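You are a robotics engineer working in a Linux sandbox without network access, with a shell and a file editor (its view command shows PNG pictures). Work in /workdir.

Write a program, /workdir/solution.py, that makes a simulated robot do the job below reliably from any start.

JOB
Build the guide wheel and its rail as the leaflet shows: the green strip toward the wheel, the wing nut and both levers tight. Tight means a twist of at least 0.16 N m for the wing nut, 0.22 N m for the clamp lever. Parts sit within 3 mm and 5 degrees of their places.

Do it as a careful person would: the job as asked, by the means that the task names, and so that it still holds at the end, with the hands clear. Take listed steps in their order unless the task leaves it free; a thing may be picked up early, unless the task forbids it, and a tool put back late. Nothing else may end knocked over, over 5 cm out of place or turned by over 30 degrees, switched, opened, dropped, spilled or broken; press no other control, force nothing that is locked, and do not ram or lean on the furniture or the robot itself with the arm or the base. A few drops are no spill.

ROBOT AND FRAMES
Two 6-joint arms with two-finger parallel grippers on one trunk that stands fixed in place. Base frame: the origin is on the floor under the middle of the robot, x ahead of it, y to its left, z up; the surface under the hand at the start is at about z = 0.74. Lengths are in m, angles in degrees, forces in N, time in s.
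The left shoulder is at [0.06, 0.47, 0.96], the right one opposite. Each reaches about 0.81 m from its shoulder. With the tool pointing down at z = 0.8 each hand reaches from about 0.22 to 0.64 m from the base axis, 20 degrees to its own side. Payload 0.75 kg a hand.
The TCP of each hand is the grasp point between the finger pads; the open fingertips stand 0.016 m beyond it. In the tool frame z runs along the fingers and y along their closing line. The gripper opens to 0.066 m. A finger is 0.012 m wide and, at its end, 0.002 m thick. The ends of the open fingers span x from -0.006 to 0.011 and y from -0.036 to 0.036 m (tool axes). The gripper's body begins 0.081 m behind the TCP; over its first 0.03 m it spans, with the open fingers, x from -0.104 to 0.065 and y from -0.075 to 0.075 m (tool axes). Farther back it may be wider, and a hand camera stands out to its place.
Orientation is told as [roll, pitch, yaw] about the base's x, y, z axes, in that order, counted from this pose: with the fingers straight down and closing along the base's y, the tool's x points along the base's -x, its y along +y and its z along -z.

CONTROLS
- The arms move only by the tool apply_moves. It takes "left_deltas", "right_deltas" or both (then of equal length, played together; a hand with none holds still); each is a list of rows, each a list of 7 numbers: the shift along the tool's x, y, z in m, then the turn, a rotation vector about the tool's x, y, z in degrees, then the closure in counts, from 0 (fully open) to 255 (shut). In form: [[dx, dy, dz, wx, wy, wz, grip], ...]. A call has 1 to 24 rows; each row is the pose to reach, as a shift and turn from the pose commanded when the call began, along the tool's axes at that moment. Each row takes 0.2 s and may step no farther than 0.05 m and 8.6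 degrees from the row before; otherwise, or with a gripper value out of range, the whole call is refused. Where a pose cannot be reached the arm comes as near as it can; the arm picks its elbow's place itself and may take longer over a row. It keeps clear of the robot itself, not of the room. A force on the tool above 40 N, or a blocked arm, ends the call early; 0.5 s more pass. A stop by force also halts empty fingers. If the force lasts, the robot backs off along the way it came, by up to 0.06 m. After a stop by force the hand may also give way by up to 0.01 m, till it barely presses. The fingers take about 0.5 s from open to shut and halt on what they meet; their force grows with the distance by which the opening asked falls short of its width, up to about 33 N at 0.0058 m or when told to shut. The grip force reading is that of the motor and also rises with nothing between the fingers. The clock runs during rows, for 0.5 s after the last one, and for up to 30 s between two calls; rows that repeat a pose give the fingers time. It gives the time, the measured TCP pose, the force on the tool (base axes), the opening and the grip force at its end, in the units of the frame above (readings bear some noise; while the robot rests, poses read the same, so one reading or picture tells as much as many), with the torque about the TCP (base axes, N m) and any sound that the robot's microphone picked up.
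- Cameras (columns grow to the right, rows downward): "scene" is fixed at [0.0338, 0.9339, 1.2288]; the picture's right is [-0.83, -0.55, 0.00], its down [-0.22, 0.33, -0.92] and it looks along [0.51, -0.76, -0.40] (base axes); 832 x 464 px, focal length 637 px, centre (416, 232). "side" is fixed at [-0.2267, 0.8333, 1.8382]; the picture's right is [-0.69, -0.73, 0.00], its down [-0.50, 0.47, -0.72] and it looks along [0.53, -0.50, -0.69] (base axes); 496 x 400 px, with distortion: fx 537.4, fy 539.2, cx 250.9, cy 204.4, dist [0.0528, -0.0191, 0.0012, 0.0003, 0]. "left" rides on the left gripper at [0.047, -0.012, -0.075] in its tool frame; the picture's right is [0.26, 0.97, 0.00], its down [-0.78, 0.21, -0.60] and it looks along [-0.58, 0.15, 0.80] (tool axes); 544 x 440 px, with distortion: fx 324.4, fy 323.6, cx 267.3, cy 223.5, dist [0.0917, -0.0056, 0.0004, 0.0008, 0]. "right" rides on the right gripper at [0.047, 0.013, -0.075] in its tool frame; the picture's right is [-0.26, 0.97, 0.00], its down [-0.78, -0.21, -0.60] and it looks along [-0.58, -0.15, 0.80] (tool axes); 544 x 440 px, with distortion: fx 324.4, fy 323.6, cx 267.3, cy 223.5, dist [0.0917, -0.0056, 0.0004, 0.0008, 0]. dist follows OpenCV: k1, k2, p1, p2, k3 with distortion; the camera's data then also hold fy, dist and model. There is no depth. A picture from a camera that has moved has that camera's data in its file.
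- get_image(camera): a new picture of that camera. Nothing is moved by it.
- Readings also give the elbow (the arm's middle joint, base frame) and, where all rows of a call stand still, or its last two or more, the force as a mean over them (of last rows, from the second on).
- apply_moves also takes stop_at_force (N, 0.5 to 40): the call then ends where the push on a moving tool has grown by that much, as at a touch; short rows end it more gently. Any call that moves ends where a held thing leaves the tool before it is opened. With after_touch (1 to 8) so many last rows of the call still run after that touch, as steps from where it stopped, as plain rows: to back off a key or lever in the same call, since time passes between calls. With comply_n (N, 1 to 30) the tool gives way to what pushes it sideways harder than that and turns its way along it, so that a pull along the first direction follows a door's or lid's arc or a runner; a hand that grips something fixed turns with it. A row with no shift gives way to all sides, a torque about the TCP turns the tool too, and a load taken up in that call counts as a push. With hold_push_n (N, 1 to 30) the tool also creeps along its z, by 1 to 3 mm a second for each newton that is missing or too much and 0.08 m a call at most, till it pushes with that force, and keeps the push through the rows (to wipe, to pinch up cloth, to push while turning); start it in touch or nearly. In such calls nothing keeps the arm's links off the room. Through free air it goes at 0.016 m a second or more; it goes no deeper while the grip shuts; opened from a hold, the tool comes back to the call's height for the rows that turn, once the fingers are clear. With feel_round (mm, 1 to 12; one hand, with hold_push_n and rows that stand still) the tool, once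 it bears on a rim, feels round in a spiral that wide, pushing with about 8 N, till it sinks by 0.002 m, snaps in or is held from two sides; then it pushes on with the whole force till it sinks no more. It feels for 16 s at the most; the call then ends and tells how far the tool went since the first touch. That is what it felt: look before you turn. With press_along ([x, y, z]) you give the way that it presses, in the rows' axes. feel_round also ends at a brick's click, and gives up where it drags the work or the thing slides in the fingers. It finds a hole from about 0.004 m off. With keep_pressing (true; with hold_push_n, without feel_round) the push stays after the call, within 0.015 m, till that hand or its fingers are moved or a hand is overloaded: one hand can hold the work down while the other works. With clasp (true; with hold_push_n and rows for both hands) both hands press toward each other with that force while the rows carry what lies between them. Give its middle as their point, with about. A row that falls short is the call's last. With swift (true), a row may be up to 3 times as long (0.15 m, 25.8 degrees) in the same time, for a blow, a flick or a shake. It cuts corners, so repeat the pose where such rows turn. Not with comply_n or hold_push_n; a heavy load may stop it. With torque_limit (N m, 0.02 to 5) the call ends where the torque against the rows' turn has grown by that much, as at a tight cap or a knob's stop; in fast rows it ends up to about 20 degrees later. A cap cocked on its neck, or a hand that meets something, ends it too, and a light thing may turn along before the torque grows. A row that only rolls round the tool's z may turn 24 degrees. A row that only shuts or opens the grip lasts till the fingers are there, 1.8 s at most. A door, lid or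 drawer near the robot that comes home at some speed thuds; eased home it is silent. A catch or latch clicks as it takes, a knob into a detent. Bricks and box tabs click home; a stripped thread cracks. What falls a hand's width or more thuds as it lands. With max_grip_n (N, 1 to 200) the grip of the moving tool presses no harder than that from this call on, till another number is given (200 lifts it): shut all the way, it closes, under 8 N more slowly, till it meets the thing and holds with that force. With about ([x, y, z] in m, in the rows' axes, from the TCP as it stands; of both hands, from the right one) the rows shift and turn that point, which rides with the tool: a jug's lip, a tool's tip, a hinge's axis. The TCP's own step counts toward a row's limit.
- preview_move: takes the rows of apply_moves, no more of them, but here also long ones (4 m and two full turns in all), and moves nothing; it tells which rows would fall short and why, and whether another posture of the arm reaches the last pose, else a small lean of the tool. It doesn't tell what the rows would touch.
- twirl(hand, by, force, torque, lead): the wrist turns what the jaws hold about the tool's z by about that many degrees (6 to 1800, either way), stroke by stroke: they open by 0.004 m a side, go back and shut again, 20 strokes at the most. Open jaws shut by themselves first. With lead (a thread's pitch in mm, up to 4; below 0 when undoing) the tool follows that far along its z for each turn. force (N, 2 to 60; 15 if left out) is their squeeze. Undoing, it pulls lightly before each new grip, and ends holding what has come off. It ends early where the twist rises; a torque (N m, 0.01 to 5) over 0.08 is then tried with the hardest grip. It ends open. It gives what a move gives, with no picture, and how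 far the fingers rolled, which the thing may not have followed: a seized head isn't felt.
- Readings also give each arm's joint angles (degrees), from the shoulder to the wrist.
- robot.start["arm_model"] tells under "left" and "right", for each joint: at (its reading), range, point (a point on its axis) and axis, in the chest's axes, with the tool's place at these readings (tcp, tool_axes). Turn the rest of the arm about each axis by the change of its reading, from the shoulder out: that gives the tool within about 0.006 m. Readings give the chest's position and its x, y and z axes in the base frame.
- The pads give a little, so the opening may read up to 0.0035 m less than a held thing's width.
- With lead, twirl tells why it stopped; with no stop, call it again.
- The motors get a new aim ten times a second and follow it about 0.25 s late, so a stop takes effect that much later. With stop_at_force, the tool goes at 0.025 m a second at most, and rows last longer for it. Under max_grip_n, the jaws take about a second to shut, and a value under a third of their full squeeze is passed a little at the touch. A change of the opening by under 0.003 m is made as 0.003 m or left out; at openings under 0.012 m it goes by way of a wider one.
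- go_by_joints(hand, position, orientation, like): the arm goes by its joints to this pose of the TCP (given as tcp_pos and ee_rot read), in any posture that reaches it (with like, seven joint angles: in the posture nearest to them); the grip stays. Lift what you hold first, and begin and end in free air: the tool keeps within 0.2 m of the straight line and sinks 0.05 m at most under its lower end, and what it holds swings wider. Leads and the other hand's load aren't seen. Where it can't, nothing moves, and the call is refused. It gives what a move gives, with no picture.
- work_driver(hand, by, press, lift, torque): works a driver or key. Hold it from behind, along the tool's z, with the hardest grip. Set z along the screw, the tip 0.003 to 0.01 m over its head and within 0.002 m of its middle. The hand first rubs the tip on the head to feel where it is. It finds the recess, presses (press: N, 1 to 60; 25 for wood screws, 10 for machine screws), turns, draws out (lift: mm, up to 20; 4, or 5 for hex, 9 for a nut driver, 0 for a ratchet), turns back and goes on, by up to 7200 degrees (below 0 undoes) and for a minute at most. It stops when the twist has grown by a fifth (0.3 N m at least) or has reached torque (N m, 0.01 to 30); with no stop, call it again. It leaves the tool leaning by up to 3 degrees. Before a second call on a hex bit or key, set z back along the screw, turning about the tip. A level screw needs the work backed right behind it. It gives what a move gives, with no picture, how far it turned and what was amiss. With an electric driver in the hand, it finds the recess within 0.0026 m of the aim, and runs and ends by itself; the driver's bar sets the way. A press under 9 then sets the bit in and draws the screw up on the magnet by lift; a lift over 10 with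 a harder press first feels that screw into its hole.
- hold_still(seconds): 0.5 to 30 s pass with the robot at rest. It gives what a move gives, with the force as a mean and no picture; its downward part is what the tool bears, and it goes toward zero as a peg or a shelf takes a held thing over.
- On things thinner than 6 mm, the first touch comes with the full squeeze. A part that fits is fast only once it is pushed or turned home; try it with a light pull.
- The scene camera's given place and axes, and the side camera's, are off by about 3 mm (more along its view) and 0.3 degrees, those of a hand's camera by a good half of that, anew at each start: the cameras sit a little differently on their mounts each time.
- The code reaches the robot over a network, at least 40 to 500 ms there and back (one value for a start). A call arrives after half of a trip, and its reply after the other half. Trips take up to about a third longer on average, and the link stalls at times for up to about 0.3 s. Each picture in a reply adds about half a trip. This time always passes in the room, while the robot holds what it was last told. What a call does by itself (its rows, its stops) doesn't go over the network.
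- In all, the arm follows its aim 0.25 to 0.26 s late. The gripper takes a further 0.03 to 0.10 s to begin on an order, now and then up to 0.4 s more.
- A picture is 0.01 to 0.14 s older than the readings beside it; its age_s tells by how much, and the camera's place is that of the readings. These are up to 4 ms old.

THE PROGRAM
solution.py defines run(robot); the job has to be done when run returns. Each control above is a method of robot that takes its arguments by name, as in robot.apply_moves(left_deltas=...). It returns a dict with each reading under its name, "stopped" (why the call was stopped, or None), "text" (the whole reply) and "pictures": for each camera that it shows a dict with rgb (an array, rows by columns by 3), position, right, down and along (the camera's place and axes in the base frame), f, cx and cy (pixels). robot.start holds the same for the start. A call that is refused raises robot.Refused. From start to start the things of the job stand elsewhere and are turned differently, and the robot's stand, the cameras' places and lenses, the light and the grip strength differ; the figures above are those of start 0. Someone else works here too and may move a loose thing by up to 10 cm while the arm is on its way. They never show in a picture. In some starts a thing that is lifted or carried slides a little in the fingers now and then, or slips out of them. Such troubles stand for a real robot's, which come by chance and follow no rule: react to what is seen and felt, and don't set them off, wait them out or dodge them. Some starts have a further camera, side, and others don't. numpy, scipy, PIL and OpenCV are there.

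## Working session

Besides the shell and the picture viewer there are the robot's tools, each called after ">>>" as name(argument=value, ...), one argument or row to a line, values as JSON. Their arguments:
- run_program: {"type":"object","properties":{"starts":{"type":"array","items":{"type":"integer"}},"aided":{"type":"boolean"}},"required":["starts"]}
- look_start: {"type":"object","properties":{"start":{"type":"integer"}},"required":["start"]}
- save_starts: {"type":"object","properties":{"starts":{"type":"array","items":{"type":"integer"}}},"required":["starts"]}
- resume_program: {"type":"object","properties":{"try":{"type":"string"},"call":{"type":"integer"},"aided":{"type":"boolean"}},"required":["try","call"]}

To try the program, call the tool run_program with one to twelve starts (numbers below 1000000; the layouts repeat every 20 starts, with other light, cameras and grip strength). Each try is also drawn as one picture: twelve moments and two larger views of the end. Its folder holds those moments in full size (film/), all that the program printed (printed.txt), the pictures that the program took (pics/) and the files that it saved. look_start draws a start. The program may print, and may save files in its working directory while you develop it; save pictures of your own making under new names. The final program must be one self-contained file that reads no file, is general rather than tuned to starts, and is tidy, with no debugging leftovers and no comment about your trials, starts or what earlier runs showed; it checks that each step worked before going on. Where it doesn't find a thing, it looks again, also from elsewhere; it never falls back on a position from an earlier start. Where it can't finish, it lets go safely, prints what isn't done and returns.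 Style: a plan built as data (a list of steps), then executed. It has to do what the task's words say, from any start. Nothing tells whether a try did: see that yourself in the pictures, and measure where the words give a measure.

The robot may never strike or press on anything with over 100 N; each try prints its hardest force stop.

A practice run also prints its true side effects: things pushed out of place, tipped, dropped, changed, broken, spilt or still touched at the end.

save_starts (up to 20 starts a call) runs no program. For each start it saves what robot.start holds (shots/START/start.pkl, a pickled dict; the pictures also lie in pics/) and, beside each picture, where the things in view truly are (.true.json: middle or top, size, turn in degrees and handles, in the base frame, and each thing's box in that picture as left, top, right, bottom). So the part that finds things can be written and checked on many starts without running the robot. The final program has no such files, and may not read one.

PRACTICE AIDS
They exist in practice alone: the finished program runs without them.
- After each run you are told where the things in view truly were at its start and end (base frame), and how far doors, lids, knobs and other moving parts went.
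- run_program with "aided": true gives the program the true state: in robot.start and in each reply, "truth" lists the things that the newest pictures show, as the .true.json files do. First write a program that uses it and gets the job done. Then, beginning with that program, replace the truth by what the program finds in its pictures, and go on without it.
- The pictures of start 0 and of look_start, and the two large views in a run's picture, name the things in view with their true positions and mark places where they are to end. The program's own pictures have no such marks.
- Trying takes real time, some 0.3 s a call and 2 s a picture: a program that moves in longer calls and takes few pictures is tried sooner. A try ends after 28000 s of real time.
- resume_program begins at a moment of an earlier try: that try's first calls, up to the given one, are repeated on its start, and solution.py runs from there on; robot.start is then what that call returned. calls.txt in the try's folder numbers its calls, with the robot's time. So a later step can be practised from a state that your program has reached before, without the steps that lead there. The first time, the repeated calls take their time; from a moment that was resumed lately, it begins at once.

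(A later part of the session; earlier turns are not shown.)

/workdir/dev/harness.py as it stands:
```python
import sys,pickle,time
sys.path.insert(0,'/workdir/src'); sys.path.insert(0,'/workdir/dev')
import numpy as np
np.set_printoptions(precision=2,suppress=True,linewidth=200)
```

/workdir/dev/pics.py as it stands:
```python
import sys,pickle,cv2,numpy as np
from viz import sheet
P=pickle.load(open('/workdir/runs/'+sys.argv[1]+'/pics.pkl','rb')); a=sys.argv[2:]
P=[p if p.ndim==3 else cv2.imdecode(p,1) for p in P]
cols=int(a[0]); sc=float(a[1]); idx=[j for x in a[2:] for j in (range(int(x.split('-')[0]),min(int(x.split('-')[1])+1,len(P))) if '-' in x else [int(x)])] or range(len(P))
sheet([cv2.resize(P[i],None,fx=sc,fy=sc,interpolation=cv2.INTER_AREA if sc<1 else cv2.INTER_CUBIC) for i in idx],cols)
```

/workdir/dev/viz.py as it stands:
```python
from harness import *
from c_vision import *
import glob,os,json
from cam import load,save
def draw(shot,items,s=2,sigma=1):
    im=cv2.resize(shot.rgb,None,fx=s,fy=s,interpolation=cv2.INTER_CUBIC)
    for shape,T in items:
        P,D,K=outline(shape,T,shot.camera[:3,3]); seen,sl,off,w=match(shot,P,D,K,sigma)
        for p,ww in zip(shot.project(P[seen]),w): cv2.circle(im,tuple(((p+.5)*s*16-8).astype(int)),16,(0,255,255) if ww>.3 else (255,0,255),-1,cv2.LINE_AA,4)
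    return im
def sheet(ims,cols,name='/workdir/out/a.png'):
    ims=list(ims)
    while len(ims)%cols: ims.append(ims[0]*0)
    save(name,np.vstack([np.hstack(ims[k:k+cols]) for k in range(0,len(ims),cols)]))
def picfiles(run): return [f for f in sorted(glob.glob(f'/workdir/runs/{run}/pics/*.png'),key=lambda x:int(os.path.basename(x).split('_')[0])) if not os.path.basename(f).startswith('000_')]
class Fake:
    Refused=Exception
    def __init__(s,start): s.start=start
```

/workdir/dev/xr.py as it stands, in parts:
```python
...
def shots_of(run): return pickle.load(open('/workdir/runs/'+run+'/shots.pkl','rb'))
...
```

View /workdir/runs/042_start15/film.png

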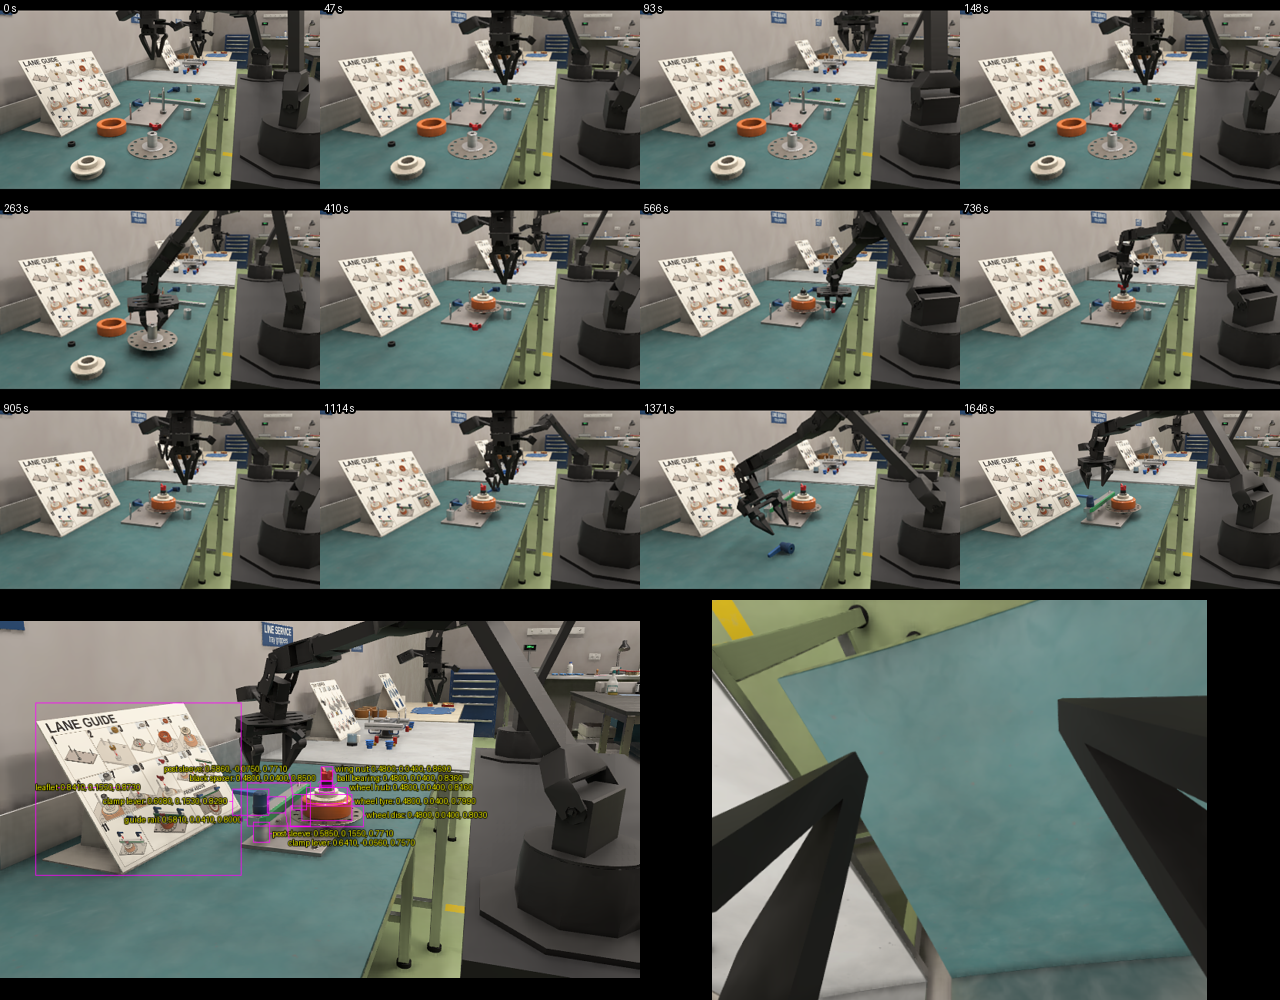

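```bash
cd /workdir/dev; cat > q.py <<'E'
from xr import *
S=shots_of('042_start15')
for i in (105,112):
    d=S[i]; T=d['tool']; P=d['plate']; print(d['who'],d['opening'],(d['q']/DEG).round(),(T[:3,3]*1e3).round(),T[:3,2].round(2),T[:3,1].round(2))
    for h in (81,70,50):
        print('stud in tool',(put(inv(T),put(P,[.1051,-.1151,h*MM]))*1e3).round())
E
python3 q.py; python3 pics.py 042_start15 2 0.8 56 57 58 59
```

```text
['check_lying', 'come_to', 'take', 'shift'] 0.0465 [ 30.  64. -42.  24.  29. -31.] [650. -84. 783.] [ 0.46  0.5  -0.73] [-0.71  0.7   0.03]
stud in tool [  4.  53. -54.]
stud in tool [ 11.  52. -46.]
stud in tool [ 25.  52. -31.]
['check_lying', 'come_to', 'take', 'shift'] 0.0608 [ 29.  68. -50.  31.  34. -42.] [658. -80. 783.] [ 0.42  0.56 -0.72] [-0.79  0.61  0.01]
stud in tool [  4.  60. -56.]
stud in tool [ 11.  60. -48.]
stud in tool [ 25.  60. -34.]
```

View /workdir/out/a.png

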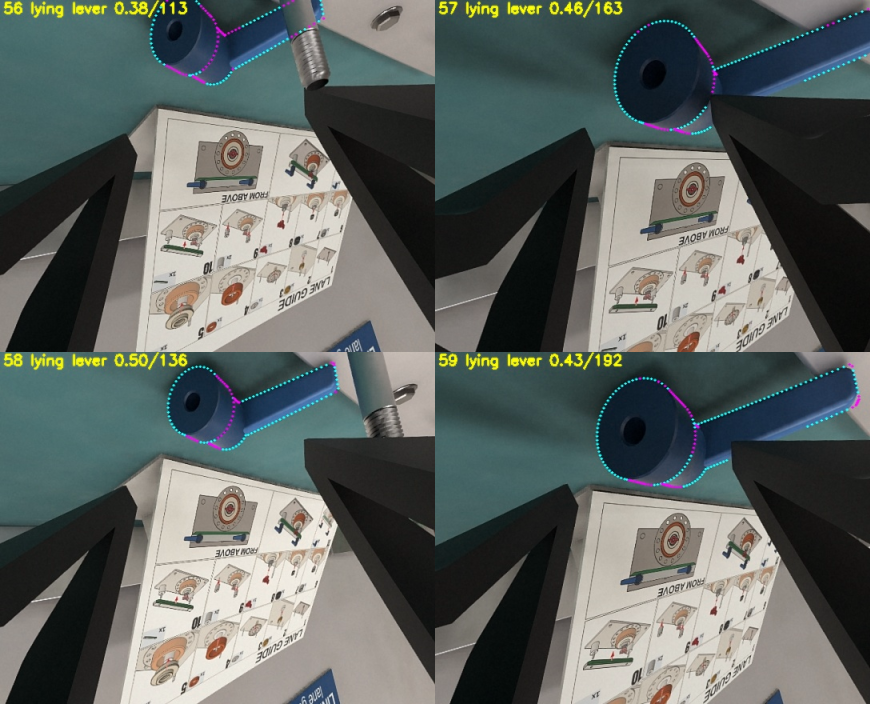

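```bash
cd /workdir; sed -n '193,203p;212,219p' runs/042_start8/calls.txt | cut -c1-150; grep -n "checkpoint" runs/042_start8/log.txt runs/042_start1/log.txt runs/042_start2/log.txt| tail -n 12; grep -n "PLATE =" -A3 src/d_calibration.py; grep -h "STOP.*force on" -B2 runs/042_start15/log.txt | cut -c1-110
```

```text
193 246.4 s go_by_joints
194 248.2 s go_by_joints
195 249.6 s go_by_joints
196 250.5 s go_by_joints
197 251.4 s go_by_joints
198 252.5 s hold_still
199 252.6 s get_image
200 253.9 s go_by_joints
201 255.0 s go_by_joints
202 256.6 s go_by_joints
203 257.6 s hold_still
212 267.8 s apply_moves
213 268.9 s hold_still
214 269.0 s get_image
215 274.2 s go_by_joints
216 275.3 s go_by_joints
217 276.5 s go_by_joints
218 277.3 s go_by_joints
219 278.8 s go_by_joints
runs/042_start8/log.txt:53:checkpoint s00 66
runs/042_start8/log.txt:110:checkpoint s01 154
runs/042_start8/log.txt:145:checkpoint s02 192
runs/042_start1/log.txt:66:checkpoint s00 81
runs/042_start1/log.txt:112:checkpoint s01 158
runs/042_start1/log.txt:144:checkpoint s02 193
runs/042_start1/log.txt:186:checkpoint s03 239
runs/042_start2/log.txt:55:checkpoint s00 70
runs/042_start2/log.txt:96:checkpoint s01 142
runs/042_start2/log.txt:131:checkpoint s02 180
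runs/042_start2/log.txt:169:checkpoint s03 222
8:PLATE = [Prism(rectangle(-34.5, 134.3, -149.4, 149.4), 0, 10, {"rim crease": RED}, bevel=1.5)]
9-
10-
11-class FingerEdges:
lift       l n1041 t1343 tcp [ 385.6 -122.7  787.5] err [-1.9  1.5 -4.3] [ 0.1  0.2 -0.1] F [1.3, -4.6, -7.6] 
   see 92 s158 hold lever 0.42/119 [ 0.4 -0.4  0.1] [ 0.2 -0.6 -0.2] sd [0.23 0.09 0.44] at [ 388.7 -137.   78
go travel l n1044 [ -60.   45.  -34.   -8.   32. -150.] [ 0.39 -0.12  1.16] |F| 12 STOP stopped (left hand): t
```

```bash
cd /workdir; cat src/c_vision.py; cat dev/ed.py; cat dev/pt.py
```

```text
from b_arm import *  # DEV


# ---------------------------------------------------------------- pictures and edge models

# Points of one finger in tool axes, y counted from its inner face: tip corners, inner edge, outer edge.
FINGER = np.array([[8.8, 0, 15.9], [-1.0, -0.2, 15.6], [-24.3, 6.2, -50], [8.8, 1.5, 15.9], [17.8, 22.4, -30]]) * MM
RED, DARK, ANY = (1, 0, 0), (-0.4, -0.4, -0.4), (0, 0, 0)
KNUCKLE = np.array([[19, 60, -60], [-28, 60, -60], [-28, 7, -60], [25, 28, -42]]) * MM


class Shot:
    """A picture with its camera's pose and lens, and the pixels that the fingers hide."""

    def __init__(self, picture, camera=None):
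        self.rgb = np.ascontiguousarray(picture["rgb"])
        self.image = cv2.GaussianBlur(self.rgb.astype(np.float32), (0, 0), 0.7)
        self.hidden = np.zeros(self.rgb.shape[:2], np.uint8)
        self.focal = np.array([picture["f"], picture.get("fy", picture["f"])], float)
        self.centre = np.array([picture["cx"], picture["cy"]], float)
        self.lens = np.array(picture.get("dist", np.zeros(5)), float)
        if camera is None:
            u, _, v = np.linalg.svd(np.array([picture["right"], picture["down"], picture["along"]], float).T)
            camera = pose(picture["position"], u @ v)
        self.camera = camera

    def project(self, points):
        """Pixels of points; those behind the camera or far aside land outside the picture."""
        local = put(inv(self.camera), points)
        xy = local[..., :2] / np.maximum(local[..., 2:], 1e-4)
        xy /= np.maximum(np.linalg.norm(xy, axis=-1, keepdims=True) / 2.5, 1)
        x, y, r = xy[..., 0], xy[..., 1], (xy ** 2).sum(-1)
        k1, k2, p1, p2, k3 = self.lens
        bent = np.stack([2 * p1 * x * y + p2 * (r + 2 * x * x), p1 * (r + 2 * y * y) + 2 * p2 * x * y], -1)
        return (xy * (1 + r * (k1 + r * (k2 + r * k3)))[..., None] + bent) * self.focal + self.centre

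    def hide_fingers(self, tool, opening):
        for side in (1, -1):
            corners = (np.vstack([FINGER, KNUCKLE]) + [0, opening / 2, 0]) * [1, side, 1]
            steps = np.linspace(0, 1, 12)[:, None, None, None]
            pixels = self.project(put(tool, corners * steps + corners[:, None] * (1 - steps)))
            cv2.fillConvexPoly(self.hidden, cv2.convexHull(pixels.reshape(-1, 2).round().astype(np.int32)), 1)
        self.hidden = cv2.dilate(self.hidden, np.ones((7, 7), np.uint8))

    def colours(self, pixels):
        """Colours at a two-dimensional array of pixels, and which of them are in view."""
        u, v = pixels[..., 0].astype(np.float32), pixels[..., 1].astype(np.float32)
        return (cv2.remap(self.image, u, v, cv2.INTER_LINEAR, borderMode=cv2.BORDER_REPLICATE),
                cv2.remap(self.hidden, u, v, cv2.INTER_NEAREST, borderValue=1) == 0)

    def edges_near(self, pixels, normals, keys, sigma):
        """Offsets along the normals to the places where the key colours fall off, and how clear they are."""
        span = np.ceil(3 * sigma.max()) + 2
        steps = np.arange(-span, span + 0.1, 0.5)
        lines = pixels[:, None] + steps[:, None] * normals[:, None]
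        aside = 1.5 * normals[:, None, ::-1] * [1, -1]
        colour, seen = self.colours(lines)
        colour = (colour + self.colours(lines + aside)[0] + self.colours(lines - aside)[0]) / 3
        change, steps = colour[:, :-2] - colour[:, 2:], steps[2:-2]
        fall = np.where(keys.any(1)[:, None], np.einsum("nlc,nc->nl", change, keys), np.linalg.norm(change, axis=-1) - 1)
        before, here, after = fall[:, :-2], fall[:, 1:-1], fall[:, 2:]
        peak = (here >= before) & (here > after) & (here > 1.5) & seen[:, 1:-3] & seen[:, 3:-1]
        merit = peak * here * np.exp(-0.5 * (steps / (1.5 * sigma[:, None])) ** 2)
        best = np.arange(len(pixels)), merit.argmax(1)
        a, b, c = before[best], here[best], after[best]
        offset = steps[best[1]] + 0.25 * (a - c) / np.minimum(a - 2 * b + c, -1e-6)
        found = merit[best] > 0
        return np.where(found, offset, 0), found * np.minimum(b / 8, 1)


def circle(radius, corners=72):
    a = np.arange(corners) * 2 * np.pi / corners
    return radius * np.c_[np.cos(a), np.sin(a)]


def rectangle(x0, x1, y0, y1):
    return np.array([[x0, y0], [x1, y0], [x1, y1], [x0, y1]], float)


class Prism:
    """A convex outline (mm, anticlockwise) drawn out along z, perhaps with bevelled rims and a bore.

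    lines maps the names of the edges worth matching to colour weights that make the prism the brighter side, or to ANY.
    """

    def __init__(self, corners, low, high, lines=None, bore=0, bevel=0, crease=90, at=np.eye(4)):
        self.corners = np.array(corners, float) * MM
        self.low, self.high, self.bore, self.bevel = low * MM, high * MM, bore * MM, bevel * MM
        self.keys = {name: key for names, key in (lines or {}).items() for name in names.split()}
        self.crease, self.at, self.into = crease * DEG, at, inv(at)
        sides = np.roll(self.corners, -1, 0) - self.corners
        self.outward = unit(sides)[:, ::-1] * [1, -1]
        self.ends = np.r_[0, np.cumsum(np.linalg.norm(sides, axis=1))]
        self.hull = put(at, [[x, y, z] for x, y in self.corners for z in (self.low, self.high)])

    def distance(self, points):
        """How far points lie outside the prism; below zero inside it."""
        points = put(self.into, points)
        aside = (points[:, :2] @ self.outward.T - (self.outward * self.corners).sum(1)).max(1)
        if self.bore:
            aside = np.maximum(aside, self.bore - np.hypot(points[:, 0], points[:, 1]))
        beyond = np.maximum(points[:, 2] - self.high, self.low - points[:, 2])
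        return np.hypot(np.maximum(aside, 0), np.maximum(beyond, 0)) + np.minimum(np.maximum(aside, beyond), 0)

    def skin(self, spacing):
        """Points on the upper and lower outline."""
        base = self.contour(spacing)[0]
        return put(self.at, np.vstack([np.c_[base, np.full(len(base), z)] for z in (self.low, self.high)]))

    def hides(self, points, eye):
        """Which points are hidden from the eye by this prism."""
        points, eye = put(self.into, points), put(self.into, eye)
        rays = eye - points
        normals = np.vstack([np.c_[self.outward, np.zeros(len(self.outward))], UP, -UP])
        room = np.r_[(self.outward * self.corners).sum(1), self.high, -self.low] - 0.2 * MM - points @ normals.T
        rate = rays @ normals.T + 1e-12
        enter = np.where(rate < 0, room / rate, 0).max(1)
        leave = np.where(rate > 0, room / rate, 1).min(1)
        radii = [np.linalg.norm((points + t[:, None] * rays)[:, :2], axis=1) for t in (enter, leave)]
        return (enter < leave) & (np.maximum(*radii) > self.bore)

    def contour(self, spacing):
        """Evenly spaced points round the outline, and the outward normals there."""
        count = max(int(self.ends[-1] / spacing), 24)
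        way = (np.arange(count) + 0.5) * self.ends[-1] / count
        closed = np.vstack([self.corners, self.corners[:1]])
        points = np.stack([np.interp(way, self.ends, column) for column in closed.T], 1)
        return points, self.outward[np.searchsorted(self.ends, way) - 1]

    def edges(self, eye, spacing):
        """Rows of point, direction (with the prism on its left) and colour key, for the edges that face the eye."""
        eye = put(self.into, eye)
        ring = circle(1, max(int(2 * np.pi * self.bore / spacing), 20))
        contours = [(*self.contour(spacing), ("rim", "crease", "foot")), (self.bore * ring, -ring, ("bore", "bore", ""))]
        found = []
        for (base, outward, names), (cap, up) in itertools.product(contours, ((self.high, 1), (self.low, -1))):
            facing, above = ((eye[:2] - base) * outward).sum(1), up * (eye[2] - cap)
            view, along = np.arctan2(facing, above), up * np.c_[-outward[:, 1], outward[:, 0], 0 * facing]
            kinds = ((view + np.pi / 2, (above > 0) & (facing < 0), along),
                     (0 * view + self.crease, (above > 0) & (facing > 0), along),
                     (view - np.pi / 2, (above < 0) & (facing > 0), -along))
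            for name, (slope, shown, directions) in zip(names, kinds):
                inset = self.bevel * (np.c_[np.sin(slope), np.cos(slope)] - 1)
                points = np.c_[base + inset[:, :1] * outward, cap + up * inset[:, 1]]
                found.append((name, points[shown], directions[shown]))
        front = 1 * (((eye[:2] - self.corners) * self.outward).sum(1) > 0)
        count = max(int((self.high - self.low) / spacing), 3)
        heights = np.linspace(self.low + self.bevel, self.high - self.bevel, 2 * count + 1)[1::2]
        changes = np.roll(front, 1) - front
        for i in np.flatnonzero(changes):
            points = np.c_[np.tile(self.corners[i], (count, 1)), heights]
            found.append(("sides", points, np.tile(changes[i] * UP, (count, 1))))
        return np.vstack([np.zeros((0, 9))] + [
            np.c_[put(self.at, points), directions @ self.at[:3, :3].T, np.tile(self.keys[name], (len(points), 1))]
            for name, points, directions in found if name in self.keys])


def outline(shape, T, eye, others=()):
    """Edge points, directions and key colours of a shape at pose T, without what it or other things hide."""
    local = put(inv(T), eye)
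    found = []
    for prism in shape:
        rows = prism.edges(local, 0.015 * np.linalg.norm(local))
        for other in shape:
            if other is not prism:
                rows = rows[~other.hides(rows[:, :3], local)]
        found.append(rows)
    rows = np.vstack(found)
    rows = np.c_[put(T, rows[:, :3]), rows[:, 3:6] @ T[:3, :3].T, rows[:, 6:]]
    for other_shape, place in others:
        for prism in other_shape:
            rows = rows[~prism.hides(put(inv(place), rows[:, :3]), put(inv(place), eye))]
    return rows[:, :3], rows[:, 3:6], rows[:, 6:]


def match(shot, points, directions, keys, sigma):
    """For the model points in view: which they are, pixels per metre across the edge, offsets and weights."""
    pixels = shot.project(points)
    seen = np.flatnonzero(shot.colours(pixels[None])[1][0]) if len(points) else []
    if len(seen) == 0:
        return np.zeros(0, int), np.zeros((0, 3)), np.zeros(0), np.zeros(0)
    pixels = pixels[seen]
    slopes = (shot.project(points[seen, None] + 1e-5 * np.eye(3)) - pixels[:, None]) / 1e-5
    normals = unit(np.einsum("nk,nkp->np", directions[seen], slopes))[:, ::-1] * [-1, 1]
    offset, clear = shot.edges_near(pixels, normals, keys[seen], np.full(len(seen), float(sigma)))
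    return seen, np.einsum("np,nkp->nk", normals, slopes), offset, clear / (1 + (offset / sigma) ** 2) ** 2


class Fit:
    """The pose of a shape that matches a picture best, given a guess and its covariance."""

    def __init__(self, shot, shape, guess, covariance, search, others=(), start=None):
        self.pose, prior = guess if start is None else start, np.linalg.inv(covariance)
        for sigma in np.r_[np.geomspace(max(search, 1), 1, 2 + int(2.5 * np.log(max(search, 1)))), 0.8]:
            points, directions, keys = outline(shape, self.pose, shot.camera[:3, 3], others)
            seen, slopes, offset, weight = match(shot, points, directions, keys, sigma)
            J = np.c_[np.cross(points[seen] - self.pose[:3, 3], slopes), slopes]
            weighted = J.T * weight / max(sigma, 1) ** 2
            self.information = weighted @ J
            self.covariance = np.linalg.inv(self.information + prior)
            step = self.covariance @ (weighted @ offset + prior @ twist_to(self.pose, guess))
            self.pose = twisted(self.pose, step)
        self.count, self.support = len(seen), weight.sum()
        self.score = self.support / max(self.count, 12)
def edit(path, pairs):
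    path='/workdir/src/'+path if '/' not in path else path
    s=open(path).read()
    for old,new in pairs:
        if isinstance(old,tuple):
            a=s.index(old[0]); b=s.index(old[1],a) if old[1] else len(s); s=s[:a]+new+s[b:]
        else:
            assert s.count(old)==1,(path,old,s.count(old)); s=s.replace(old,new)
    open(path,'w').write(s)
"offline walk through the plan with true poses"
from xr import *
from viz import Fake
from cam import start
def world(i):
    st=start(i); c=Dry.__new__(Dry); c.rig=Rig(Fake(st)); c.arms=c.rig.arms; c.in_work=None; sh=Shot(st['pictures']['scene']); ax=pickle.load(open('/workdir/dev/axles.pkl','rb'))[i]
    ax=np.round((ax-[.03,.04])/.05)*.05+[.03,.04]
    try: L=pickle.load(open(f'/tmp/leaf{i}.pkl','rb'))
    except OSError: L=leaflet_guess(sh,plate_guess(sh)[1])[1]; pickle.dump(L,open(f'/tmp/leaf{i}.pkl','wb'))
    c.room=room=Room(pose([*ax,BENCH]),L); room.missing=[]; c.o=[]
    for k,ts in truth(i).items():
        for t in ts:
            if k=='leaflet': continue
            T=pose([*t['centre'][:2],BENCH],rz(t['yaw']*DEG))
            if k=='lever' and t['centre'][2]>.755: T=T@pose([-.023,.0215,0.001])@LYING@pose(R=rz(9*DEG))
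            elif k=='lever': T=T@pose([-.023,.0215,0])@LYING
            if k=='rail': T=T@pose([0,.0043,0],rz(np.pi))
            room.things.append(Thing(k,T))
    return c
class Dry(Fitter):
    def note_plan(s,p,c,m): s.o.append('%s %.1f'%(p.kind[:3],c))
    def take(s,thing,move): move.arm.thing=thing; move.arm.grasp=move.grasp; s.o.append(move.arm.side[0]+'%d'%np.degrees(np.arccos(-(thing.pose@move.grasp.hold)[2,2])))
    def lay(s,arm,goal): arm.thing.pose=goal; s.o.append('%s>(%.0f,%.0f)'%(arm.thing.kind[:3],*put(inv(s.room.plate),arm.thing.middle)[:2]*100))
    def do(s,step):
        a=step.action.__name__
        if a in('thread','start_thread'):
            p=step.places[0]; t=s.fetch(p).thing; t.pose=pose(s.room.over(p.post,p.seat)); t.place=p
            if t.kind=='lever':
                cr=[s.best_crank(s.arms[p.post],t,k*CRANK_STEP) for k in range(18)]; s.o.append('crank r%.0f d%.0f'%(min(c.radius for c in cr)*1e3,min(c.depth for c in cr)*1e3))
        elif a=='clear_way': s.clear_way()
        elif a=='fit_rail':
            r,=s.room.loose('rail'); g,goal=s.ready_rail(r); s.o.append('roll %.0f'%(tilt_of(goal)/DEG)); r.pose=s.room.plate@RAIL_SEATED; r.place=step.places[0]
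        else: return
        s.o.append('|')
if __name__=='__main__':
  for i in map(int,sys.argv[1:]):
    c=world(i); t0=time.time()
    try:
        for step in PLAN: c.do(step)
    except Trouble as e: c.o.append('!!!! %s'%e)
    print(i,*c.o,'%.0fs'%(time.time()-t0),flush=True)
```

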